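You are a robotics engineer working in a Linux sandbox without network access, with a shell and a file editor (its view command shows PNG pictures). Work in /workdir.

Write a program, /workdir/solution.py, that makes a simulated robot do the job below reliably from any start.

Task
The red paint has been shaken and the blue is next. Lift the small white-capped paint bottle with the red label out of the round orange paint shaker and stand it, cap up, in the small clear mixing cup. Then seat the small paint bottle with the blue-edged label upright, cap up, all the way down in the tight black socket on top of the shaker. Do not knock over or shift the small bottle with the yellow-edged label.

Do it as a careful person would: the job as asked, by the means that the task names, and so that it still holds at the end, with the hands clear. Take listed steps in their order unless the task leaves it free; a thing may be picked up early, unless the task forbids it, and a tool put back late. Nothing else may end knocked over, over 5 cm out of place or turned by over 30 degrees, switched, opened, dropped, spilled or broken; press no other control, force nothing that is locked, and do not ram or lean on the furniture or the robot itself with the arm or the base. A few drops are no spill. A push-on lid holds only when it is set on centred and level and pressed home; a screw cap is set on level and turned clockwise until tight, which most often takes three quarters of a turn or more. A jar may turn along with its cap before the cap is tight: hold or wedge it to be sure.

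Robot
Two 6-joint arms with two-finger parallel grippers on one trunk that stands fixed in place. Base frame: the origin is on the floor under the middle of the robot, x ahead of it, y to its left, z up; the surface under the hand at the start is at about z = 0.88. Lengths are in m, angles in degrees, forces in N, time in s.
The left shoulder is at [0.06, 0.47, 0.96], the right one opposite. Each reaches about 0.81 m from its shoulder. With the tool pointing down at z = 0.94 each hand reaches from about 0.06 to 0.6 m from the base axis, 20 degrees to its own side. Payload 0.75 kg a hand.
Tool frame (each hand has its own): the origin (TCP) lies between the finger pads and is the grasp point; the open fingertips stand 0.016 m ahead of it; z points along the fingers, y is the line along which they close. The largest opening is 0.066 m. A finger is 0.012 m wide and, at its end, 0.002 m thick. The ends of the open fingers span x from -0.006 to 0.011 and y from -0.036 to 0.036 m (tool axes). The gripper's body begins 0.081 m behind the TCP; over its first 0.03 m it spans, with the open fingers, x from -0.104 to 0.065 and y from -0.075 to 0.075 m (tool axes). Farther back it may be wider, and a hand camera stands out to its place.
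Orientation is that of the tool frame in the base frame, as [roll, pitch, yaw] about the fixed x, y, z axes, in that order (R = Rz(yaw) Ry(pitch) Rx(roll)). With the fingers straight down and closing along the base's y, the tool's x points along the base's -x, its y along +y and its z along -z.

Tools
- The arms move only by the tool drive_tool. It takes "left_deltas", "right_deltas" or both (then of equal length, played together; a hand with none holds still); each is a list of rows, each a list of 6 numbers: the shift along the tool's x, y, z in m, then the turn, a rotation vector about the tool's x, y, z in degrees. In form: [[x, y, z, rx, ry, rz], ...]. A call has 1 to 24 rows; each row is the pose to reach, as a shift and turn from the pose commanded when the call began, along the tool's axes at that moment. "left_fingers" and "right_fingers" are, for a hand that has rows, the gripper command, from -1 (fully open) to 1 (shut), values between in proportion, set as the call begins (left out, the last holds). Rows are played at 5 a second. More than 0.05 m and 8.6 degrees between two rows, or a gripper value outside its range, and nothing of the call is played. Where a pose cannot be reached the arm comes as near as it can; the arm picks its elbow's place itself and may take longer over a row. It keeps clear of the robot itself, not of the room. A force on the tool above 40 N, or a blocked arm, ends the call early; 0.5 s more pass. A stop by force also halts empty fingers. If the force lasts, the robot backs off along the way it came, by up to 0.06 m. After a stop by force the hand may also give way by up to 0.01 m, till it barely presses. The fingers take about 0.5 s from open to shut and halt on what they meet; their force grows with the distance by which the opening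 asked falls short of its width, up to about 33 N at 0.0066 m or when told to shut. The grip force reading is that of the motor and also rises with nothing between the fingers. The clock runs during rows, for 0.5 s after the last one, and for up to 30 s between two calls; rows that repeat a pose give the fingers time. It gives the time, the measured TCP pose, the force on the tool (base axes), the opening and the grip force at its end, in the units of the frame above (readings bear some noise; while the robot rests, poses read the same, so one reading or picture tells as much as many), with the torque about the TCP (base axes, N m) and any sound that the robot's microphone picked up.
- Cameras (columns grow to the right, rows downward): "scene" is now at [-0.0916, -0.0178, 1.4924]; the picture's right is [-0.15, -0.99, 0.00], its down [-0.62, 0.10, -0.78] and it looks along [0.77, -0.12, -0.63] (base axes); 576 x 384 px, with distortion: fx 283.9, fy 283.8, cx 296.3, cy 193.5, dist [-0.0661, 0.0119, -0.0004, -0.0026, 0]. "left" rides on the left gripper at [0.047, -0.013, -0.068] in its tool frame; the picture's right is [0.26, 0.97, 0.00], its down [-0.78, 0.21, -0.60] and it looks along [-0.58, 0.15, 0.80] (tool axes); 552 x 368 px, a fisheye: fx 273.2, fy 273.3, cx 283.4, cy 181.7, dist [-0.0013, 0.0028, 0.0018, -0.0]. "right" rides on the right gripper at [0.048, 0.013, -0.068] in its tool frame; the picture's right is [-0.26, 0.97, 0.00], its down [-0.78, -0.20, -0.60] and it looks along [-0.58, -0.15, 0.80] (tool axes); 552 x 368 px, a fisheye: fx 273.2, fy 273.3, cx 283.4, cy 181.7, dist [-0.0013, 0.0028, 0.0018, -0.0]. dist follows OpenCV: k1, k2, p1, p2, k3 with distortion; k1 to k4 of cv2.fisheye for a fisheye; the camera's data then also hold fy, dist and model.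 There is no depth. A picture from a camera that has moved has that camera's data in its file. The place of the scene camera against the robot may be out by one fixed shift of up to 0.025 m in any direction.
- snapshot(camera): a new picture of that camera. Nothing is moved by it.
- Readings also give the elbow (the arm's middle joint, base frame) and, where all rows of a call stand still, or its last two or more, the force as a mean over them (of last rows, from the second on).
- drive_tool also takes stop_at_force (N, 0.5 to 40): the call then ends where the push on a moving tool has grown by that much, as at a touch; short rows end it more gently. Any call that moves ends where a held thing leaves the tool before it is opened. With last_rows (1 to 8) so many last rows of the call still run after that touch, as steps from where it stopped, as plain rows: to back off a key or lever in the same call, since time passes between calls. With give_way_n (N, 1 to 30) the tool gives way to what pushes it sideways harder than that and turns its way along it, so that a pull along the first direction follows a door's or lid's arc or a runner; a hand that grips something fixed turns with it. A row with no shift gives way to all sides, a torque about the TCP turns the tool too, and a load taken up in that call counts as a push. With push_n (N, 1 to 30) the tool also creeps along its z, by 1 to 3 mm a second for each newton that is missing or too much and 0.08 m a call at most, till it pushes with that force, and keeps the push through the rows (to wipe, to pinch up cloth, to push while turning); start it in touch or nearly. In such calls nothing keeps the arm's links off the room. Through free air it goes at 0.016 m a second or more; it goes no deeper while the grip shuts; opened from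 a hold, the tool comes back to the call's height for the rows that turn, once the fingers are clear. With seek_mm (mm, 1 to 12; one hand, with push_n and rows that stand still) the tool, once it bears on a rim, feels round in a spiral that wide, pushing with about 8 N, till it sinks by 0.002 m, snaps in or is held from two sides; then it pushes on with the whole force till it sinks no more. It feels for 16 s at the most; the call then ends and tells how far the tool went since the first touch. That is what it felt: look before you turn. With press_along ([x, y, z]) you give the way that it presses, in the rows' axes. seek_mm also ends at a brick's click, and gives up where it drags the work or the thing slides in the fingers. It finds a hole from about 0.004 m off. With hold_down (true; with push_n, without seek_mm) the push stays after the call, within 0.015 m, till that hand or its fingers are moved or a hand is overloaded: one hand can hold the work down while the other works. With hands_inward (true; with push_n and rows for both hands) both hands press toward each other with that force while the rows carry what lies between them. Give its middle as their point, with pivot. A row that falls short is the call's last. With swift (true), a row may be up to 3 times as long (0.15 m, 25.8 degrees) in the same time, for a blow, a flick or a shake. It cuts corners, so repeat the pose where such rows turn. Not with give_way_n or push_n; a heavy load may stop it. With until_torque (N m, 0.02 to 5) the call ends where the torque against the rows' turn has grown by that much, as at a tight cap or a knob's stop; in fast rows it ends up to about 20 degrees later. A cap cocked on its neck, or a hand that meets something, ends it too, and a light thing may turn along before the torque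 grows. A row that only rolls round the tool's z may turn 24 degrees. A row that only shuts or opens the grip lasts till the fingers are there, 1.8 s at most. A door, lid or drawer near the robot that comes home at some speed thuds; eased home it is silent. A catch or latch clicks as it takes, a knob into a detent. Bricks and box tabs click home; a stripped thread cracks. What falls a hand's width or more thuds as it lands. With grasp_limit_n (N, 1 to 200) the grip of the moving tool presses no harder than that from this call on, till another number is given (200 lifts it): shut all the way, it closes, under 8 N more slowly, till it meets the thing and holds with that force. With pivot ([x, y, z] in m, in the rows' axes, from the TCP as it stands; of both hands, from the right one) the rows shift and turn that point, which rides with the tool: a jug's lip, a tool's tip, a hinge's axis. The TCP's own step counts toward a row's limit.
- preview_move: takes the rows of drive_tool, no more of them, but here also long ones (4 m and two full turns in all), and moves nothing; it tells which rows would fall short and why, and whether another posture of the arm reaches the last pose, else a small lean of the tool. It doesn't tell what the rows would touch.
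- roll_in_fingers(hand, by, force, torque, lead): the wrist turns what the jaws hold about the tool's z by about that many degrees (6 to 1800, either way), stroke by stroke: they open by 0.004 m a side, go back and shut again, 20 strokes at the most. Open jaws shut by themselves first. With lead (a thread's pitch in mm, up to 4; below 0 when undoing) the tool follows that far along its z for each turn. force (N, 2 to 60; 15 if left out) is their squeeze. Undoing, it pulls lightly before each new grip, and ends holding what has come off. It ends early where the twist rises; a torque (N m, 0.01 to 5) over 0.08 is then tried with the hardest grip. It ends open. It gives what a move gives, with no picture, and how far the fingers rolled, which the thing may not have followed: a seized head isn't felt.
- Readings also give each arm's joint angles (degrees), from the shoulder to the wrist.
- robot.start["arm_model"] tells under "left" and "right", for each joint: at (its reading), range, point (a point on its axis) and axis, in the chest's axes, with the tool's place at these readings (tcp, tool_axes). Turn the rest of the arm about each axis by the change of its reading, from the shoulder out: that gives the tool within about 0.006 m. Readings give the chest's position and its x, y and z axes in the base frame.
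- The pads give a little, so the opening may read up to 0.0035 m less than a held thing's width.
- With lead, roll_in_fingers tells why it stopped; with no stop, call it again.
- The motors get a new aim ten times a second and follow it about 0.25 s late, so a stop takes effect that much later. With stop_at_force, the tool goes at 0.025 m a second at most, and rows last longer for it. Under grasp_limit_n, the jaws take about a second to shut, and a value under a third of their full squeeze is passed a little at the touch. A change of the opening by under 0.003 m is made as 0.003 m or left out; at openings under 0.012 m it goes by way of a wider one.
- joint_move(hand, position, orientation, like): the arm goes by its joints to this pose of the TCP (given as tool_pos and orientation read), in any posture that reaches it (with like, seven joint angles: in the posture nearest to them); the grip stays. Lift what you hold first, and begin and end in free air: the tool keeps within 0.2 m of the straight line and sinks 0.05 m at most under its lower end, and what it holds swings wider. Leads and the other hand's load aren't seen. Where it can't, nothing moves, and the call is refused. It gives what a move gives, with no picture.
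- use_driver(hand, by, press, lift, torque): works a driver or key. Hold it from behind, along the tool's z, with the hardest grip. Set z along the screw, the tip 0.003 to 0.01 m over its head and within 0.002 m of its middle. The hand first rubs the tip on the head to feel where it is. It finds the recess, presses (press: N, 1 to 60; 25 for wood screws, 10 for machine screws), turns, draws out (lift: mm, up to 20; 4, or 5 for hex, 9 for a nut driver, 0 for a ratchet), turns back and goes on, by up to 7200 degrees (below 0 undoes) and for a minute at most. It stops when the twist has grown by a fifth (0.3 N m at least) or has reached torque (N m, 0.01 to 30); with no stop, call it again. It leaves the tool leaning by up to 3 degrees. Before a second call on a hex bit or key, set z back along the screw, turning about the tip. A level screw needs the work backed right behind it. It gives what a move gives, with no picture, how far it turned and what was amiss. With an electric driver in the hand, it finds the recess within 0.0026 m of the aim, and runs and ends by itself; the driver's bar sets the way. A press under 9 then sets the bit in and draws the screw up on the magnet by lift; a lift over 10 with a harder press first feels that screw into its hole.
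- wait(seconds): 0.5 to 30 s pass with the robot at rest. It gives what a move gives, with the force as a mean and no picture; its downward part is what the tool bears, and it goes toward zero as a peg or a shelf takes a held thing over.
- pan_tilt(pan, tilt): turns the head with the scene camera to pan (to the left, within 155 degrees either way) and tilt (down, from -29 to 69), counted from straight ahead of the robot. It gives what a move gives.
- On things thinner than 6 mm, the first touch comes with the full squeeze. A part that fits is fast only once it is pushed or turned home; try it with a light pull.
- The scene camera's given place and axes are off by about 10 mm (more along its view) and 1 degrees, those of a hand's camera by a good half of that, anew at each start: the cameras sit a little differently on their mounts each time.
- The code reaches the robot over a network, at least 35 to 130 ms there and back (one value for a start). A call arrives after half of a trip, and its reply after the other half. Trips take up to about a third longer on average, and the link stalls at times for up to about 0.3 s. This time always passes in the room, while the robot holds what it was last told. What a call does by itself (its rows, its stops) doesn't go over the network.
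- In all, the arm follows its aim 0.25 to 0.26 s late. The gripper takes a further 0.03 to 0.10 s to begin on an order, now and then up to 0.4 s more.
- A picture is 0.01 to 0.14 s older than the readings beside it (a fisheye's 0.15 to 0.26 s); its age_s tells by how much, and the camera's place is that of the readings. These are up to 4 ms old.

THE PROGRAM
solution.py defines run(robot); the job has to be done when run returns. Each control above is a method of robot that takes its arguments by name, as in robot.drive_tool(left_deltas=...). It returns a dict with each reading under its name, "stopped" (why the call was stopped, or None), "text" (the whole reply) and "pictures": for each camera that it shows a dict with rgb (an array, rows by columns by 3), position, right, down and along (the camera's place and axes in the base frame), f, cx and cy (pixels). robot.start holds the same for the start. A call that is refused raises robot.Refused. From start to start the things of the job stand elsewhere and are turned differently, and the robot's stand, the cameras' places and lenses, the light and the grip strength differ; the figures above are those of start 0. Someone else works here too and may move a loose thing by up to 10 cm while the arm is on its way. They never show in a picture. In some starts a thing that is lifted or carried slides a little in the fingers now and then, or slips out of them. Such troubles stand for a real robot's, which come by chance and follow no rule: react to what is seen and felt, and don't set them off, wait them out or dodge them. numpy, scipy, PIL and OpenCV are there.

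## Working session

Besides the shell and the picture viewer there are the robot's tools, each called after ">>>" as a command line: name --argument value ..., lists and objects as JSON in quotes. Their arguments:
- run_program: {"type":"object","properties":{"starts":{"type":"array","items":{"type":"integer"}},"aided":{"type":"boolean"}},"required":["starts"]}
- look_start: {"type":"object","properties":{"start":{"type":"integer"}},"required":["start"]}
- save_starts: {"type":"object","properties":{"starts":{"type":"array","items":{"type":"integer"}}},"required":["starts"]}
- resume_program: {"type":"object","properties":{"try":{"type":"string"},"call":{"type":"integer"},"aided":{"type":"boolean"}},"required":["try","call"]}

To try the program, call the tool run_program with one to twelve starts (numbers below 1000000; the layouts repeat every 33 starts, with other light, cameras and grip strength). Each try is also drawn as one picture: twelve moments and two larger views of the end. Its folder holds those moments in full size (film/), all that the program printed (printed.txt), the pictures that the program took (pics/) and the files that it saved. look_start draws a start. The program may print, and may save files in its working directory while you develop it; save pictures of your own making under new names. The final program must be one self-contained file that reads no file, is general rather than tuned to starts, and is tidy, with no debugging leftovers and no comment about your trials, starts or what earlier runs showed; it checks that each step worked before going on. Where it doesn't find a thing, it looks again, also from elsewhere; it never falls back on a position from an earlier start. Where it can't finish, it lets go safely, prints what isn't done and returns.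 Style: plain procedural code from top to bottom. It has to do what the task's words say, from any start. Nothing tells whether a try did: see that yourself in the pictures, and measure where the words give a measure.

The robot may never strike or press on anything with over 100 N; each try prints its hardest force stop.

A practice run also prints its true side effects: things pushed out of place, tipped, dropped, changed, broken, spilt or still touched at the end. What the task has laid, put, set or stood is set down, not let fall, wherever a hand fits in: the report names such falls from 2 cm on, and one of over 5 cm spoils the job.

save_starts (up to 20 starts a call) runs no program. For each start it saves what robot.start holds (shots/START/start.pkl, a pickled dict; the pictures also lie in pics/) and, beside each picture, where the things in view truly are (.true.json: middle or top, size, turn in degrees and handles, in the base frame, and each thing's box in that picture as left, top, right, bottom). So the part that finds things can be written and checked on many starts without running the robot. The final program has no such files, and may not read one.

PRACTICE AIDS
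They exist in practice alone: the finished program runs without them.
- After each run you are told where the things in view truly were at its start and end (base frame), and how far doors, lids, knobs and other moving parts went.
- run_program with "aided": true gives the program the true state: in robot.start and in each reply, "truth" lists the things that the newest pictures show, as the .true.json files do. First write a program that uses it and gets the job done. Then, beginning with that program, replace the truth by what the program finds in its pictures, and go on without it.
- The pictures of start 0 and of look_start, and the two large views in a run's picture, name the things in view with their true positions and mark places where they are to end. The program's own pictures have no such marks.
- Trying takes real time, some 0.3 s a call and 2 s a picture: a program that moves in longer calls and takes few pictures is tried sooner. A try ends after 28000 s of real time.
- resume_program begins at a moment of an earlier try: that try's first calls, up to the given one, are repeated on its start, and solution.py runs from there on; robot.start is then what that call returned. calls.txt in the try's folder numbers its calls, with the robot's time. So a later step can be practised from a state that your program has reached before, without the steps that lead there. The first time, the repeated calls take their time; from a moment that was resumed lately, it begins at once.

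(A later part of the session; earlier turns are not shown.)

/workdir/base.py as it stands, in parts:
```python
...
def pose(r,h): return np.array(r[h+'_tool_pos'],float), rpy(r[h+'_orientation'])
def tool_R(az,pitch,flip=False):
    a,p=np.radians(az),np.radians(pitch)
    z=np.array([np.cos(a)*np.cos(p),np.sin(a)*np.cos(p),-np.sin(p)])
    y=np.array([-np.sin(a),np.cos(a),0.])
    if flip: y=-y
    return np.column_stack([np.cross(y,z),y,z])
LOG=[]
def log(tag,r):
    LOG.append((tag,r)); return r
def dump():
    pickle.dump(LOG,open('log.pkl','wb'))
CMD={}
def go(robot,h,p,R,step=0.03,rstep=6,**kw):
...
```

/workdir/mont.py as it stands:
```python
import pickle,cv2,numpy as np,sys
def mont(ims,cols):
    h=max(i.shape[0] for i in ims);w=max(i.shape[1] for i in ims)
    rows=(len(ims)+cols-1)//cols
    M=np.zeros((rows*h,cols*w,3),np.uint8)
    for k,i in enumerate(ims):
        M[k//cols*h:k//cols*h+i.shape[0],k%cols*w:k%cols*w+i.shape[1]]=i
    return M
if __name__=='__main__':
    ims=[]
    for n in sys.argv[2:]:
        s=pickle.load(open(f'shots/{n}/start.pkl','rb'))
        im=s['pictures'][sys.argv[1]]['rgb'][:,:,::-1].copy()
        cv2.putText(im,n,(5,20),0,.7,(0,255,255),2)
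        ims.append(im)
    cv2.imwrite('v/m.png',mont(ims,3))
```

>>> run_program --starts '[0]' --aided true

```text
start 0: the program ran to its end; ended at 15 s after 17 calls; force stops 0; side effects: none; picture: runs/003_start0/film.png
truly, at the start (base frame, m): paint bottle middle [0.48, -0.15, 0.988], turned 90.0 degrees; funnel cup top [0.346, -0.013, 0.884], turned -171.0 degrees; paint bottle middle [0.365, -0.15, 0.917], turned -90.0 degrees; vortex cup top [0.48, -0.15, 0.951], turned -90.0 degrees; paint bottle middle [0.365, -0.21, 0.917], turned -90.0 degrees; paint bottle cap middle [0.365, -0.21, 0.946], turned -90.0 degrees; paint bottle cap middle [0.365, -0.15, 0.946], turned -90.0 degrees; paint bottle cap middle [0.48, -0.15, 1.017], turned 90.0 degrees; soap mould pattern middle [0.39, -0.3, 0.891], turned -90.0 degrees; paint shaker cup middle [0.48, -0.15, 0.952], slid to -0.0 (shut 0.0, open 0.004); vacuum former power switch middle [0.431, -0.43, 0.93], turned to -9.0 degrees (shut -9.0, open 9.0); spray booth power switch middle [0.412, 0.205, 1.242], turned to -9.0 degrees (shut -9.0, open 9.0); paint shaker middle [0.48, -0.15, 0.911], turned -90.0 degrees; red paint can nozzle middle [0.45, 0.005, 1.07], slid to -0.0 (shut 0.0, open 0.003); desk sign blank middle [0.54, 0.4, 0.954], turned -90.0 degrees; vacuum former frame middle [0.525, -0.52, 0.999], slid to -0.0 (shut 0.0, open 0.195)
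truly, at the end (base frame, m): paint bottle middle [0.48, -0.15, 0.988], turned 90.0 degrees; funnel cup top [0.346, -0.013, 0.884], turned -171.0 degrees; paint bottle middle [0.365, -0.15, 0.917], turned -90.0 degrees; vortex cup top [0.48, -0.15, 0.951], turned -90.0 degrees; paint bottle middle [0.365, -0.21, 0.917], turned -90.0 degrees; paint bottle cap middle [0.48, -0.15, 1.017], turned 90.0 degrees; paint shaker cup middle [0.48, -0.15, 0.952], slid to -0.0 (shut 0.0, open 0.004); paint bottle cap middle [0.365, -0.15, 0.946], turned -90.0 degrees; paint bottle cap middle [0.365, -0.21, 0.946], turned -90.0 degrees; red paint can nozzle middle [0.45, 0.005, 1.07], slid to -0.0 (shut 0.0, open 0.003); paint shaker middle [0.48, -0.15, 0.911], turned -90.0 degrees; red paint can middle [0.45, 0.005, 0.97], turned -90.0 degrees; soap mould pattern middle [0.39, -0.3, 0.891], turned -90.0 degrees; primer can nozzle middle [0.45, 0.09, 1.07], slid to -0.0 (shut 0.0, open 0.003); mixing cup middle [0.346, -0.013, 0.905], turned -171.0 degrees; primer can middle [0.45, 0.09, 0.97], turned -90.0 degrees
truly, parts that move: paint shaker cup slides from 0 (shut) to 4 (open) mm: -0 at the start, -0 to -0 on the way, -0 at the end; vacuum former power switch turns from -9 (shut) to 9 (open) degrees: -9 at the start, -9 to -9 on the way, -9 at the end; spray booth power switch turns from -9 (shut) to 9 (open) degrees: -9 at the start, -9 to -9 on the way, -9 at the end; red paint can nozzle slides from 0 (shut) to 3 (open) mm: -0 at the start, -0 to -0 on the way, -0 at the end; vacuum former frame slides from 0 (shut) to 195 (open) mm: -0 at the start, -0 to -0 on the way, -0 at the end; primer can nozzle slides from 0 (shut) to 3 (open) mm: -0 at the start, -0 to -0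 on the way, -0 at the end
ht_finger_gap', 'right_finger_force', 'right_joint angles', 'right_elbow', 'chest position', 'chest axes', 'head pan, tilt', 'truth', 'pictures']) dict_keys([])
time: 3.3
left_tool_pos: [0.3, 0.4706, 1.1579]
left_orientation: [-180.0, -0.5, 180.0]
left_contact_force: [-0.6, -0.2, -1.6]
left_moment: [0.03, -0.2, 0.02]
left_finger_gap: 0.066
left_finger_force: 0.0
left_joint angles: [-0.1, -19.3, 0.0, 90.8, 0.0, 108.9, -0.1]
left_elbow: [0.0171, 0.47, 1.263]
right_tool_pos: [0.3815, -0.2243, 1.141]
right_orientation: [-179.8, 9.7, -142.8]
right_contact_force: [-12.0, -7.8, -8.7]
right_moment: [-0.26, 0.23, -0.02]
right_finger_gap: 0.066
right_finger_force: 0.1
right_joint angles: [37.5, 4.5, 0.0, 69.4, -0.2, 96.5, 0.3]
right_elbow: [0.1259, -0.4201, 1.2544]
right joints allow a turn about the tool's z of: [170.0, -170.0]
chest position: [0.0, 0.0002, 0.9599]
chest axes: [[1.0, 0.0, 0.0], [0.0, 1.0, 0.0], [0.0, 0.0, 1.0]]
head pan, tilt: [-10.1, 42.1] dict_keys([])
(array([-3. , -1.6,  1. ]), array([-0.3,  0.1, -0.1])) [-12.0, -7.8, -8.7] [37.5, 4.5, 0.0, 69.4, -0.2, 96.5, 0.3] 3.3
(array([ 1.6,  1.6, -7.5]), array([-0.7,  0.7,  0.1])) [10.3, 10.4, 5.8] [37.3, -4.9, 0.0, 94.3, 0.0, 61.7, -0.2] 5.0
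(array([-0.4, -0. ,  6.5]), array([ 0.2, -0.4,  0.1])) [0.8, 1.9, 6.3] [37.3, -3.8, 0.0, 98.5, 0.0, 45.0, -0.2] 6.4
(array([-1.4, -1.4,  1. ]), array([-0.3,  0.3, -0.2])) [-9.5, -7.4, -3.6] [37.4, 0.5, 0.0, 98.0, -0.3, 41.9, 0.3] 7.4
(array([ 2.5,  1.8, -8.8]), array([-1. ,  1. , -0.1])) [11.6, 8.5, 2.2] [37.4, -1.5, 0.0, 106.6, -0.4, 26.3, 0.3] 8.7
taken dict_keys(['stopped', 'text', 'taken', 'truth', 'pictures'])
time: 13.1
left_tool_pos: [0.2999, 0.4707, 1.1579]
left_orientation: [-180.0, -0.5, -179.9]
left_contact_force: [0.2, -0.2, -0.8]
left_moment: [0.05, -0.11, 0.02]
left_finger_gap: 0.066
left_finger_force: 0.1
left_joint angles: [-0.2, -19.2, 0.0, 90.8, 0.0, 109.0, -0.2]
left_elbow: [0.0171, 0.47, 1.263]
right_tool_pos: [0.4204, -0.1964, 1.1252]
right_orientation: [179.7, -38.1, 26.9]
right_contact_force: [11.9, 9.3, 6.6]
right_moment: [-0.14, 0.34, -0.06]
right_finger_gap: 0.066
right_finger_force: 0.0
right_joint angles: [41.2, -5.1, 0.0, 91.7, -10.9, 56.7, -162.7]
right_elbow: [0.0839, -0.4491, 1.264]
chest position: [0.0, 0.0002, 0.9599]
chest axes: [[1.0, 0.0, 0.0], [0.0, 1.0, 0.0], [0.0, 0.0, 1.0]]
head pan, tilt: [-10.1, 42.1]
(array([-1.3, -0.5, -9.1]), array([-0.7,  1. ,  0.2])) [-10.8, -8.1, -4.9] [40.6, 4.9, 0.0, 90.3, -11.4, 47.2, -162.1] 14.6
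```

```bash
cd /workdir; ls -R runs/003_start0 | head -50; cat runs/003_start0/calls.txt | cut -c1-200 | head -8; python3 - <<'E'
import pickle,cv2
from mont import mont
L=pickle.load(open('runs/003_start0/log.pkl','rb'))
ims=[]
for t,r in L:
    if t=='snap':
        for c,p in r['pictures'].items(): ims.append(p['rgb'][:,:,::-1])
print([t for t in L[-1][1]['truth'] ][:3] if isinstance(L[-1][1]['truth'],list) else L[-1][1]['truth'].keys())
for t,r in L:
    if t=='snap':
        tr=r['truth']; tr=tr if isinstance(tr,list) else tr['things']
        for x in tr:
            if x['name'] in('mixing cup','red paint can','primer can'): last=x; print(x)
        break
cv2.imwrite('v/m.png',mont(ims,3))
E
```

```text
runs/003_start0:
calls.txt
film
film.png
log.pkl
pics
printed.txt
solution.py

runs/003_start0/film:
00_0s.png
01_0s.png
02_5s.png
03_5s.png
04_5s.png
05_10s.png
06_10s.png
07_13s.png
08_13s.png
09_13s.png
10_15s.png
11_15s.png

runs/003_start0/pics:
000_left.json
000_left.png
000_right.json
000_right.png
000_scene.json
000_scene.png
003_right.json
003_right.png
005_right.json
005_right.png
008_right.json
008_right.png
010_right.json
010_right.png
012_right.json
012_right.png
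016_right.json
016_right.png
017_scene.json
017_scene.png
019_right.json
019_right.png
1 1.2 s pan_tilt
2 3.3 s drive_tool
3 3.4 s snapshot
4 5.0 s drive_tool
5 5.0 s snapshot
6 6.4 s drive_tool
7 6.5 s snapshot
8 7.4 s drive_tool
[{'name': 'paint bottle', 'centre': [0.48, -0.15, 0.988], 'size': [0.026, 0.025, 0.074], 'yaw': 90.0, 'tilt': 0, 'foot_top_z': [0.951, 1.025]}, {'name': 'funnel cup', 'top': [0.346, -0.013, 0.884], 'size': [0.027, 0.027], 'yaw': -171.0}, {'name': 'paint bottle', 'centre': [0.365, -0.15, 0.917], 'size': [0.026, 0.025, 0.074], 'yaw': -90.0, 'tilt': 0, 'foot_top_z': [0.88, 0.954]}]
{'name': 'red paint can', 'centre': [0.45, 0.005, 0.97], 'size': [0.066, 0.066, 0.18], 'yaw': -90.0, 'tilt': 0, 'foot_top_z': [0.88, 1.06]}
{'name': 'mixing cup', 'centre': [0.346, -0.013, 0.905], 'size': [0.052, 0.051, 0.05], 'yaw': -171.0, 'tilt': 0, 'foot_top_z': [0.88, 0.93]}
```

View /workdir/v/m.png

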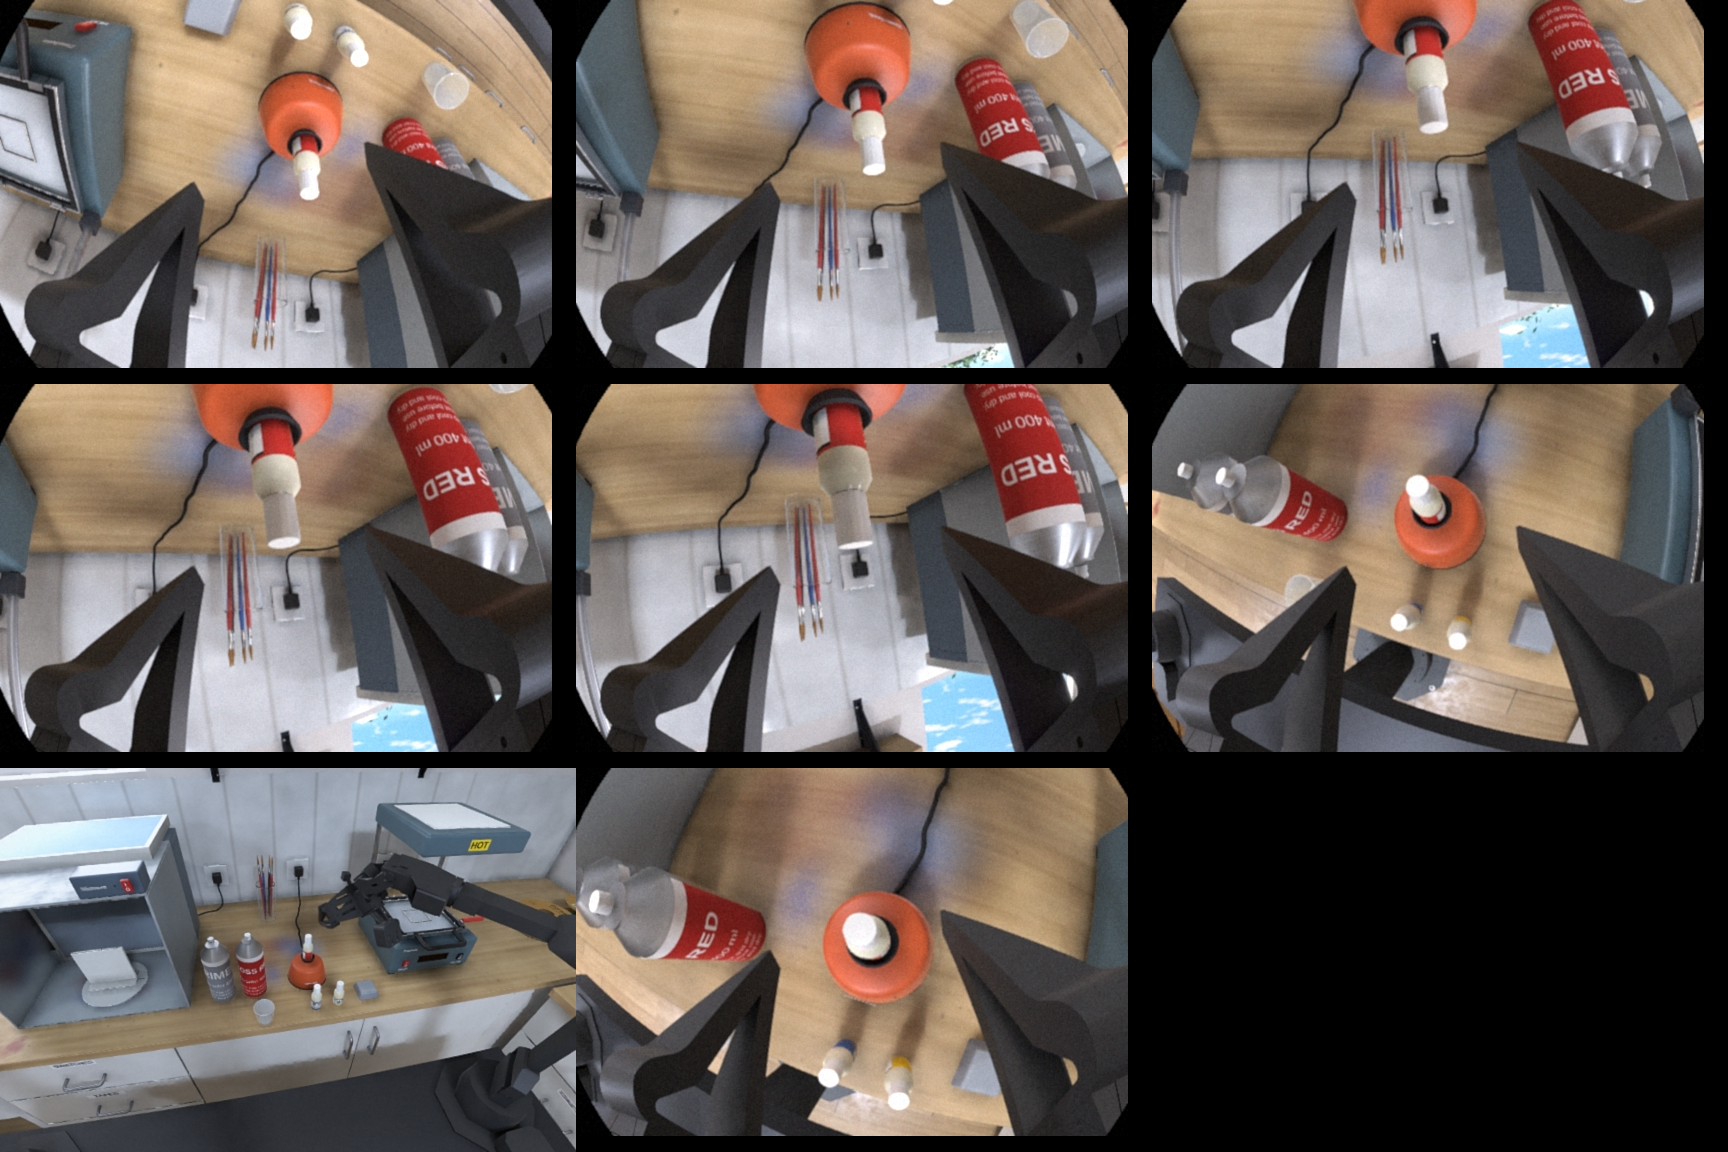

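```bash
cd /workdir; cat > geo.py <<'E'
import numpy as np, cv2
from scipy.spatial.transform import Rotation as Rot
def cam_of(p):
    c=dict(p); c['R']=np.column_stack([p['right'],p['down'],p['along']]).astype(float)
    U,_,V=np.linalg.svd(c['R']); c['R']=U@V; c['p']=np.array(p['position'],float); return c
def project(c,P):
    Q=(np.asarray(P,float)-c['p'])@c['R']; k=c['dist']
    if c['model']=='fisheye':
        r=np.hypot(Q[...,0],Q[...,1])+1e-12; t=np.arctan2(r,Q[...,2]); t2=t*t
        s=t*(1+t2*(k[0]+t2*(k[1]+t2*(k[2]+t2*k[3]))))/r; x,y=Q[...,0]*s,Q[...,1]*s
    else:
        z=np.maximum(Q[...,2],1e-3); a,b=Q[...,0]/z,Q[...,1]/z; r2=np.minimum(a*a+b*b,4)
        s=1+r2*(k[0]+r2*(k[1]+r2*k[4]))
        x=a*s+2*k[2]*a*b+k[3]*(r2+2*a*a); y=b*s+k[2]*(r2+2*b*b)+2*k[3]*a*b
    return np.stack([c['f']*x+c['cx'],c['fy']*y+c['cy']],-1)
def rays(c,uv):
    uv=np.asarray(uv,float); x=(uv[...,0]-c['cx'])/c['f']; y=(uv[...,1]-c['cy'])/c['fy']; k=c['dist']
    if c['model']=='fisheye':
        d=np.hypot(x,y)+1e-12; t=d.copy()
        for _ in range(5):
            t2=t*t; t=d/(1+t2*(k[0]+t2*(k[1]+t2*(k[2]+t2*k[3]))))
        v=np.stack([x/d*np.sin(t),y/d*np.sin(t),np.cos(t)],-1)
    else:
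        a,b=x.copy(),y.copy()
        for _ in range(10):
            r2=a*a+b*b; s=1+r2*(k[0]+r2*(k[1]+r2*k[4]))
            a,b=(x-2*k[2]*a*b-k[3]*(r2+2*a*a))/s,(y-k[2]*(r2+2*b*b)-2*k[3]*a*b)/s
        v=np.stack([a,b,np.ones_like(a)],-1); v/=np.linalg.norm(v,axis=-1,keepdims=True)
    return v@c['R'].T
def circ(c,r,n=60):
    a=np.linspace(0,2*np.pi,n); return np.array(c)+r*np.column_stack([np.cos(a),np.sin(a),0*a])
def draw(im,c,P,s=1,col=(0,255,0),off=(0,0)):
    uv=((project(c,P)-off+.5)*s-.5)*16
    cv2.polylines(im,[uv.astype(np.int32)],False,col,1,cv2.LINE_AA,4)
E
python3 - <<'E'
import pickle,cv2
from geo import *
from mont import mont
L=pickle.load(open('runs/003_start0/log.pkl','rb'))
ims=[]
for t,r in L:
    if t in('snap','start'):
        for n,p in r['pictures'].items():
            if n=='left': continue
            c=cam_of(p); im=p['rgb'][:,:,::-1].copy()
            for P in [circ([.48,-.15,.88],.057),circ([.48,-.15,1.029],.0085),circ([.48,-.15,.951],.0125),circ([.365,-.15,.958],.0085),circ([.365,-.21,.958],.0085),circ([.346,-.013,.93],.026),circ([.45,.005,.88],.033)]: draw(im,c,P)
            ims.append(im)
cv2.imwrite('v/m.png',mont([ims[i] for i in (0,1,2,3,5,7)],3))
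E
```

```text
(no output)
```

View /workdir/v/m.png

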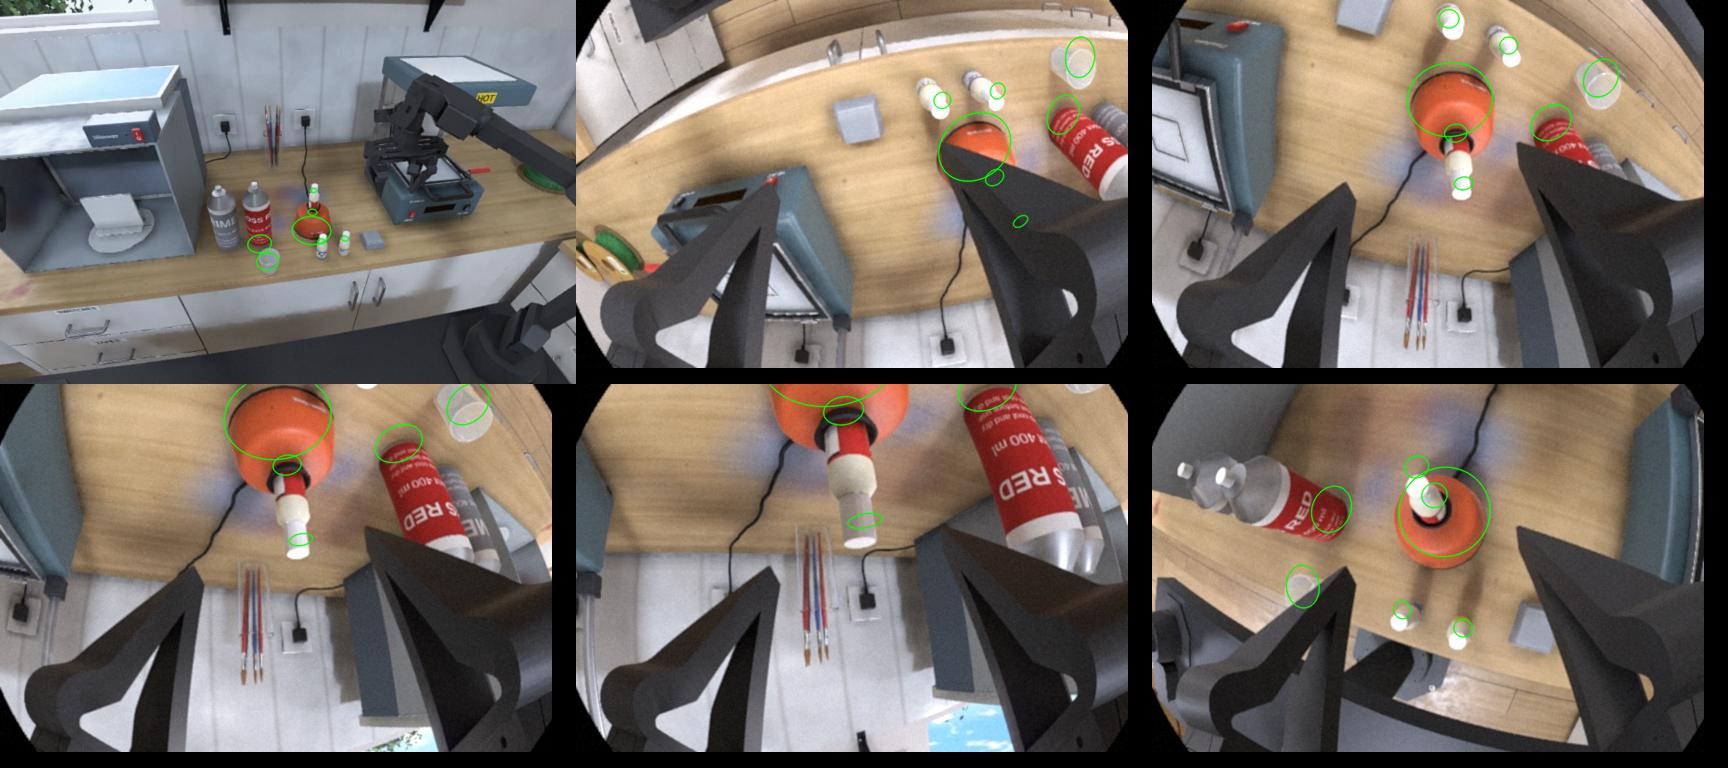

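```bash
cd /workdir; python3 - <<'E'
import pickle,cv2
from geo import *
from mont import mont
L=pickle.load(open('runs/003_start0/log.pkl','rb'))
S=[r['pictures'] for t,r in L if t=='snap']
a=S[4]['right']['rgb'][0:180,190:340,::-1]; b=S[1]['right']['rgb'][0:180,210:360,::-1]
cv2.imwrite('v/m.png',mont([cv2.resize(x,None,fx=5,fy=5,interpolation=cv2.INTER_CUBIC) for x in (a,b)],2))
E
```

```text
(no output)
```

View /workdir/v/m.png

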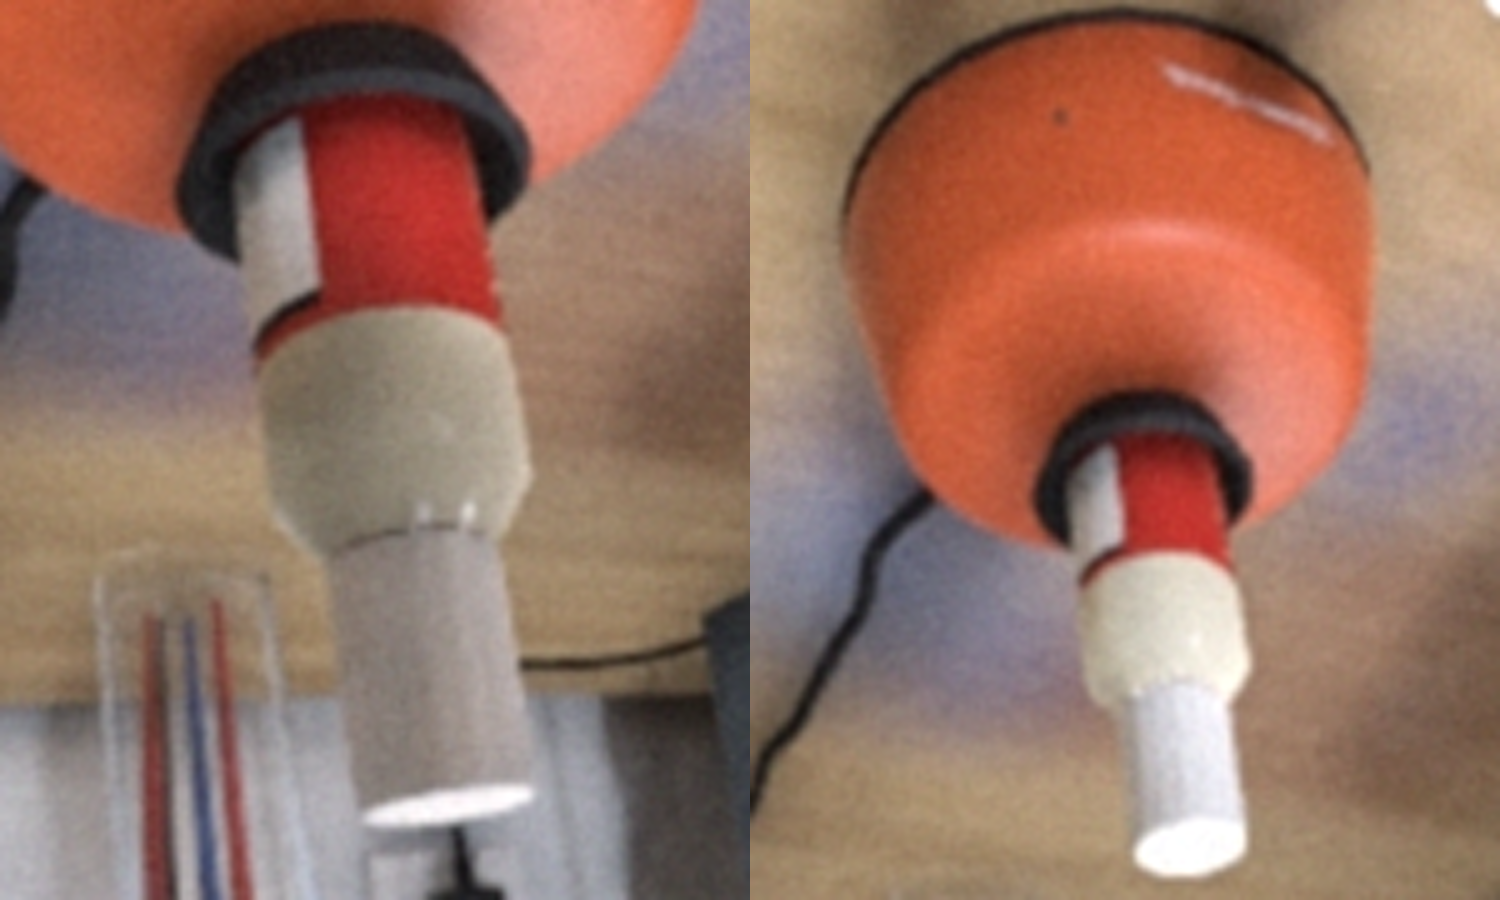

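```bash
cd /workdir; cat > kin.py <<'E'
JOINTS=[0,1,3,4,5,6]
def arm_of(start,h):
    m=start['arm_model'][h]; chest=np.array([0,0,round(start['chest position'][2],3)])
    ax=np.array(m['axis'],float)[JOINTS]; ax/=np.linalg.norm(ax,axis=1,keepdims=True)
    U,_,V=np.linalg.svd(np.array(m['tool_axes'],float).T)
    return dict(at=np.radians(m['at'])[JOINTS],axis=ax,point=np.array(m['point'])[JOINTS]+chest,tcp=np.array(m['tcp'])+chest,R=U@V,range=np.radians(m['range'])[JOINTS])
def rotv(v): return cv2.Rodrigues(np.asarray(v,float))[0]
def vrot(R): return Rot.from_matrix(R).as_rotvec()
def fk(a,q):
    R=np.eye(3); t=np.zeros(3); axes=[]; pts=[]
    for w,o,d in zip(a['axis'],a['point'],q-a['at']):
        axes.append(R@w); pts.append(R@o+t); Q=rotv(w*d)
        t=t+R@(o-Q@o); R=R@Q
    p=R@a['tcp']+t; axes=np.array(axes)
    return p,R@a['R'],np.vstack([np.cross(axes,p-np.array(pts)).T,axes.T])
def ik(a,p,R,q):
    q=np.array(q,float); W=np.array([1,1,1,.2,.2,.2])
    for _ in range(60):
        p1,R1,J=fk(a,q); e=np.r_[p-p1,vrot(R@R1.T)]*W; J=J*W[:,None]
        if np.linalg.norm(e)<1e-6: break
        d=np.linalg.solve(J.T@J+(1e-6+.05*e@e)*np.eye(6),J.T@e)
        q=np.clip(q+d*min(1,.4/abs(d).max()),*a['range'].T)
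    return q,np.linalg.norm(e)
def joints(r,h): return np.radians(r[h+'_joint angles'])[JOINTS]
E
cat base.py kin.py > solution.py; cat >> solution.py <<'E'
def run(robot):
    s=robot.start; h='right'
    for k in('left','right'): CMD[k]=pose(s,k)
    log('start',s)
    T=s['truth']; S=np.array([t for t in T if t['name']=='vortex cup'][0]['top']); S[2]=0
    A=arm_of(s,h)
    if s['left_tool_pos'][1]<.3:
        p,R=CMD['left']; go(robot,'left',p+[-.05,0,.04],R); go(robot,'left',[.23,.42,1.17],R)
    def g(p,R,snap=True,**kw):
        r=go(robot,h,p,R,**kw); r['cmd']=CMD[h]; log('go',r)
        if snap: log('snap',robot.snapshot(camera='right'))
        return r
    def view(T,back,z,pit,daz=0,side=0,**kw):
        az=np.degrees(np.arctan2(T[1]+.47,T[0]-.06))+daz
        u=np.array([np.cos(np.radians(az)),np.sin(np.radians(az)),0])
        return g(np.array([T[0],T[1],z])-back*u+side*np.array([-u[1],u[0],0]),tool_R(az,pit),**kw)
    g([.25,CMD[h][0][1],1.16],CMD[h][1],False)
    B=S+[-.115,0,0]
    view(S,.16,1.12,85); view(S,.16,1.06,75);view(S,.18,1.03,55);view(B,.09,1.02,50);view(B,.05,.99,50);view(B,.09,1.02,70,-30);view(B,.09,1.04,70,20);view(S,.1,1.08,60,-25);view(S,.1,1.08,60,20)
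    view(S,.08,1.07,50,right_fingers=1);view(S,.08,1.07,50,right_fingers=.5);view(S,.08,1.07,50,right_fingers=0);view(S,.08,1.07,50,right_fingers=-.5);view(S,.08,1.07,50,right_fingers=-1)
    p,R=CMD[h]; q0,_=ik(A,p,R,joints(LOG[-2][1],h))
    for j in range(6):
        for d in (.5,1,1.5,2,1.5,1,.5,0,-.5,-1,-1.5,-2,-1,0):
            q=q0.copy(); q[j]+=np.radians(d); r=g(*fk(A,q)[:2],False); r['j']=(j,d)
    dump()
E
```

```text
(no output)
```

>>> run_program --starts '[0,3]' --aided true

```text
start 0: the program ran to its end; ended at 107 s after 113 calls; force stops 0; side effects: none; picture: runs/004_start0/film.png
truly, at the start (base frame, m): paint bottle middle [0.48, -0.15, 0.988], turned 90.0 degrees; funnel cup top [0.346, -0.013, 0.884], turned -171.0 degrees; paint bottle middle [0.365, -0.15, 0.917], turned -90.0 degrees; vortex cup top [0.48, -0.15, 0.951], turned -90.0 degrees; paint bottle middle [0.365, -0.21, 0.917], turned -90.0 degrees; paint bottle cap middle [0.365, -0.21, 0.946], turned -90.0 degrees; paint bottle cap middle [0.365, -0.15, 0.946], turned -90.0 degrees; paint bottle cap middle [0.48, -0.15, 1.017], turned 90.0 degrees; soap mould pattern middle [0.39, -0.3, 0.891], turned -90.0 degrees; paint shaker cup middle [0.48, -0.15, 0.952], slid to -0.0 (shut 0.0, open 0.004); vacuum former power switch middle [0.431, -0.43, 0.93], turned to -9.0 degrees (shut -9.0, open 9.0); spray booth power switch middle [0.412, 0.205, 1.242], turned to -9.0 degrees (shut -9.0, open 9.0); paint shaker middle [0.48, -0.15, 0.911], turned -90.0 degrees; red paint can nozzle middle [0.45, 0.005, 1.07], slid to -0.0 (shut 0.0, open 0.003); desk sign blank middle [0.54, 0.4, 0.954], turned -90.0 degrees; vacuum former frame middle [0.525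, -0.52, 0.999], slid to -0.0 (shut 0.0, open 0.195)
truly, at the end (base frame, m): paint bottle middle [0.48, -0.15, 0.988], turned 90.0 degrees; funnel cup top [0.346, -0.013, 0.884], turned -171.0 degrees; paint bottle middle [0.365, -0.15, 0.917], turned -90.0 degrees; vortex cup top [0.48, -0.15, 0.951], turned -90.0 degrees; paint bottle middle [0.365, -0.21, 0.917], turned -90.0 degrees; paint bottle cap middle [0.48, -0.15, 1.017], turned 90.0 degrees; paint bottle cap middle [0.365, -0.21, 0.946], turned -90.0 degrees; paint bottle cap middle [0.365, -0.15, 0.946], turned -90.0 degrees; paint shaker cup middle [0.48, -0.15, 0.952], slid to -0.0 (shut 0.0, open 0.004); paint shaker middle [0.48, -0.15, 0.911], turned -90.0 degrees; red paint can nozzle middle [0.45, 0.005, 1.07], slid to -0.0 (shut 0.0, open 0.003); soap mould pattern middle [0.39, -0.3, 0.891], turned -90.0 degrees; red paint can middle [0.45, 0.005, 0.97], turned -90.0 degrees; mixing cup middle [0.346, -0.013, 0.905], turned -171.0 degrees; vacuum former power switch middle [0.431, -0.43, 0.93], turned to -9.0 degrees (shut -9.0, open 9.0); primer can nozzle middle [0.45, 0.09, 1.07], slid to -0.0 (shut 0.0, open 0.003)
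truly, parts that move: paint shaker cup slides from 0 (shut) to 4 (open) mm: -0 at the start, -0 to -0 on the way, -0 at the end; vacuum former power switch turns from -9 (shut) to 9 (open) degrees: -9 at the start, -9 to -9 on the way, -9 at the end; spray booth power switch turns from -9 (shut) to 9 (open) degrees: -9 at the start, -9 to -9 on the way, -9 at the end; red paint can nozzle slides from 0 (shut) to 3 (open) mm: -0 at the start, -0 to -0 on the way, -0 at the end; vacuum former frame slides from 0 (shut) to 195 (open) mm: -0 at the start, -0 to -0 on the way, -0 at the end; spray booth turntable turns from 0 (shut) to 360 (open) degrees: 0 at the start, 0 to 0 on the way, 0 at the end; primer can nozzle slides from 0 (shut) to 3 (open) mm: -0 at the start, -0 to -0 on the way, -0 at the end

start 3: the program ran to its end; ended at 111 s after 115 calls; force stops 0; side effects: none; picture: runs/004_start3/film.png
truly, at the start (base frame, m): paint bottle middle [0.53, -0.05, 0.988], turned 90.0 degrees; funnel cup top [0.418, 0.109, 0.884], turned 53.0 degrees; paint bottle middle [0.415, -0.05, 0.917], turned -90.0 degrees; vortex cup top [0.53, -0.05, 0.951], turned -90.0 degrees; paint bottle middle [0.415, -0.11, 0.917], turned -90.0 degrees; red paint can nozzle middle [0.5, 0.105, 1.07], slid to -0.0 (shut 0.0, open 0.003); paint bottle cap middle [0.415, -0.11, 0.946], turned -90.0 degrees; paint bottle cap middle [0.415, -0.05, 0.946], turned -90.0 degrees; primer can nozzle middle [0.5, 0.19, 1.07], slid to -0.0 (shut 0.0, open 0.003); mixing cup middle [0.418, 0.109, 0.905], turned 53.0 degrees; red paint can middle [0.5, 0.105, 0.97], turned -90.0 degrees; paint bottle cap middle [0.53, -0.05, 1.017], turned 90.0 degrees; primer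 can middle [0.5, 0.19, 0.97], turned -90.0 degrees; spray booth power switch middle [0.463, 0.305, 1.242], turned to -9.0 degrees (shut -9.0, open 9.0); soap mould pattern middle [0.44, -0.2, 0.891], turned -90.0 degrees; paint shaker cup middle [0.53, -0.05, 0.952], slid to -0.0 (shut 0.0, open 0.004)
truly, at the end (base frame, m): paint bottle middle [0.53, -0.05, 0.988], turned 90.0 degrees; funnel cup top [0.418, 0.109, 0.884], turned 53.0 degrees; paint bottle middle [0.415, -0.05, 0.917], turned -90.0 degrees; vortex cup top [0.53, -0.05, 0.951], turned -90.0 degrees; paint bottle middle [0.415, -0.11, 0.917], turned -90.0 degrees; paint bottle cap middle [0.53, -0.05, 1.017], turned 90.0 degrees; paint bottle cap middle [0.415, -0.11, 0.946], turned -90.0 degrees; paint bottle cap middle [0.415, -0.05, 0.946], turned -90.0 degrees; paint shaker cup middle [0.53, -0.05, 0.952], slid to -0.0 (shut 0.0, open 0.004); paint shaker middle [0.53, -0.05, 0.911], turned -90.0 degrees; soap mould pattern middle [0.44, -0.2, 0.891], turned -90.0 degrees; red paint can nozzle middle [0.5, 0.105, 1.07], slid to -0.0 (shut 0.0, open 0.003); red paint can middle [0.5, 0.105, 0.97], turned -90.0 degrees; vacuum former power switch middle [0.481, -0.33, 0.93], turned to -9.0 degrees (shut -9.0, open 9.0); spray booth power switch middle [0.463, 0.305, 1.242], turned to -9.0 degrees (shut -9.0, open 9.0); mixing cup middle [0.418, 0.109, 0.905], turned 53.0 degrees
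truly, parts that move: red paint can nozzle slides from 0 (shut) to 3 (open) mm: -0 at the start, -0 to -0 on the way, -0 at the end; primer can nozzle slides from 0 (shut) to 3 (open) mm: -0 at the start, -0 to -0 on the way, -0 at the end; spray booth power switch turns from -9 (shut) to 9 (open) degrees: -9 at the start, -9 to -9 on the way, -9 at the end; paint shaker cup slides from 0 (shut) to 4 (open) mm: -0 at the start, -0 to -0 on the way, -0 at the end; vacuum former power switch turns from -9 (shut) to 9 (open) degrees: -9 at the start, -9 to -9 on the way, -9 at the end; vacuum former frame slides from 0 (shut) to 195 (open) mm: -0 at the start, -0 to -0 on the way, -0 at the end
```

```bash
cd /workdir; ls runs; cat > lib.py <<'E'
exec(open('/workdir/base.py').read()); exec(open('/workdir/kin.py').read()); exec(open('/workdir/geo.py').read())
from mont import mont
np.set_printoptions(suppress=True,linewidth=200,precision=2)
E
python3 - <<'E'
exec(open('lib.py').read())
for run in('004_start0','004_start3'):
    L=pickle.load(open(f'runs/{run}/log.pkl','rb')); A=arm_of(L[0][1],'right'); cur=None
    for t,r in L:
        if t!='go': continue
        qj=joints(r,'right'); p,R=pose(r,'right'); q,e=ik(A,p,R,qj); qc,e=ik(A,*r['cmd'],qj)
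        if 'j' in r:
            j,d=r['j']
            if j!=cur: print('\nJ',j,end=': '); cur=j
            print('%.1f:%.2f'%(d,np.degrees(q-qc)[j]),end=' ')
        elif run[-1]=='0': print(np.degrees(q-qc),np.degrees(q-qj),r['right_contact_force'],r['right_finger_gap'])
E
```

```text
003_start0
004_start0
004_start3
[-0.01  0.72 -0.1  -0.08 -0.12 -0.04] [ 0.09 -0.05  0.06  0.    0.04  0.07] [8.4, 7.1, 7.7] 0.066
[ 0.35 -0.42  0.42 -0.24  0.3   0.43] [ 0.07 -0.   -0.03 -0.04 -0.02  0.09] [-8.4, -7.2, -7.7] 0.066
[ 0.15  1.08 -0.4  -0.01  0.51  0.06] [-0.04 -0.02 -0.03 -0.02 -0.    0.02] [10.3, 8.8, 5.1] 0.066
[ 0.1   0.67 -0.16  0.01  0.29 -0.17] [ 0.12  0.01 -0.03 -0.1   0.06  0.2 ] [8.4, 9.2, 2.7] 0.066
[-0.2   0.76 -0.57 -0.37  0.61  0.44] [ 0.08  0.02  0.03 -0.19 -0.    0.21] [8.9, 7.1, 2.7] 0.066
[-0.14 -0.4   0.14  0.13  0.56 -0.55] [-0.05 -0.01 -0.04  0.22 -0.   -0.28] [-7.7, -8.2, -1.7] 0.066
[ 0.13 -0.42  0.43 -0.57 -0.02  0.06] [ 0.05 -0.07  0.   -0.06  0.05  0.  ] [-4.2, -9.8, -5.1] 0.066
[ 0.46 -0.06  0.47 -0.68 -0.23  0.62] [-0.    0.06 -0.06 -0.05  0.    0.12] [-6.3, -2.1, -6.5] 0.066
[ 0.12 -0.23  0.19 -0.28  0.14  0.21] [ 0.01  0.01 -0.04  0.    0.08  0.03] [-7.5, -10.9, -7.5] 0.066
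[-0.08 -0.34  0.25  0.29  0.04 -0.44] [-0.02  0.01 -0.07  0.02  0.04 -0.05] [-11.7, -4.4, -5.7] 0.066
[-0.1   1.05 -0.29  0.06  0.35  0.04] [ 0.11 -0.04  0.01 -0.15  0.07  0.2 ] [12.3, 7.0, 4.5] 0.0
[-0.11  0.86 -0.07  0.01  0.21 -0.01] [ 0.   -0.03 -0.06  0.1   0.03 -0.05] [12.3, 7.0, 2.6] 0.016
[ 0.02  0.85 -0.05 -0.27  0.21  0.3 ] [ 0.04 -0.04 -0.05  0.02  0.03 -0.04] [9.6, 5.9, 1.5] 0.033
[ 0.01  0.79  0.02 -0.26  0.1   0.28] [-0.08 -0.    0.02  0.13 -0.08 -0.16] [6.9, 3.9, 1.2] 0.049
[ 0.17  0.78  0.16 -0.5  -0.14  0.66] [-0.02 -0.01  0.07  0.09 -0.02 -0.08] [10.2, 6.7, 3.0] 0.066

J 0: 0.5:0.09 1.0:-0.02 1.5:0.07 2.0:0.08 1.5:0.34 1.0:0.18 0.5:0.23 0.0:0.11 -0.5:0.24 -1.0:0.07 -1.5:0.13 -2.0:0.14 -1.0:-0.19 0.0:-0.09 
J 1: 0.5:0.09 1.0:-0.41 1.5:-0.25 2.0:-0.46 1.5:0.04 1.0:0.53 0.5:1.07 0.0:1.47 -0.5:1.32 -1.0:1.28 -1.5:1.29 -2.0:1.33 -1.0:0.32 0.0:-0.53 
J 2: 0.5:-0.55 1.0:-0.52 1.5:-0.46 2.0:-0.52 1.5:-0.18 1.0:0.05 0.5:0.13 0.0:0.12 -0.5:0.34 -1.0:0.47 -1.5:0.39 -2.0:0.28 -1.0:-0.11 0.0:-0.04 
J 3: 0.5:-0.04 1.0:0.09 1.5:-0.41 2.0:-0.22 1.5:-0.04 1.0:-0.06 0.5:0.12 0.0:0.18 -0.5:0.56 -1.0:0.45 -1.5:0.32 -2.0:0.73 -1.0:-0.33 0.0:-0.13 
J 4: 0.5:-0.05 1.0:0.25 1.5:-0.04 2.0:0.07 1.5:0.47 1.0:0.37 0.5:0.81 0.0:0.43 -0.5:0.82 -1.0:0.42 -1.5:0.96 -2.0:0.42 -1.0:0.36 0.0:0.24 
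J 5: 0.5:-0.15 1.0:-0.06 1.5:-0.14 2.0:0.00 1.5:0.29 1.0:0.37 0.5:0.47 0.0:0.33 -0.5:0.42 -1.0:0.29 -1.5:0.38 -2.0:0.24 -1.0:0.29 0.0:-0.19 
J 0: 0.5:-0.34 1.0:-0.22 1.5:-0.13 2.0:-0.27 1.5:-0.06 1.0:-0.09 0.5:-0.01 0.0:0.03 -0.5:0.05 -1.0:-0.01 -1.5:0.06 -2.0:-0.05 -1.0:-0.19 0.0:-0.28 
J 1: 0.5:0.64 1.0:0.15 1.5:-0.35 2.0:-0.81 1.5:-0.29 1.0:0.23 0.5:0.69 0.0:1.19 -0.5:1.57 -1.0:1.73 -1.5:1.50 -2.0:1.54 -1.0:0.50 0.0:-0.53 
J 2: 0.5:0.26 1.0:-0.20 1.5:-0.04 2.0:-0.29 1.5:0.19 1.0:0.63 0.5:0.28 0.0:0.50 -0.5:0.52 -1.0:0.70 -1.5:0.22 -2.0:0.61 -1.0:0.51 0.0:0.05 
J 3: 0.5:-0.07 1.0:0.34 1.5:0.41 2.0:-0.03 1.5:0.52 1.0:0.55 0.5:0.54 0.0:0.76 -0.5:0.82 -1.0:0.87 -1.5:0.62 -2.0:0.45 -1.0:0.43 0.0:0.74 
J 4: 0.5:-0.33 1.0:-0.41 1.5:0.07 2.0:-0.09 1.5:0.41 1.0:0.16 0.5:0.49 0.0:0.50 -0.5:0.69 -1.0:0.39 -1.5:0.68 -2.0:0.18 -1.0:-0.25 0.0:-0.55 
J 5: 0.5:-0.05 1.0:-0.61 1.5:-0.68 2.0:-0.75 1.5:-0.25 1.0:-0.16 0.5:-0.18 0.0:-0.20 -0.5:0.30 -1.0:0.60 -1.5:-0.09 -2.0:-0.14 -1.0:-0.87 0.0:-0.39 
```

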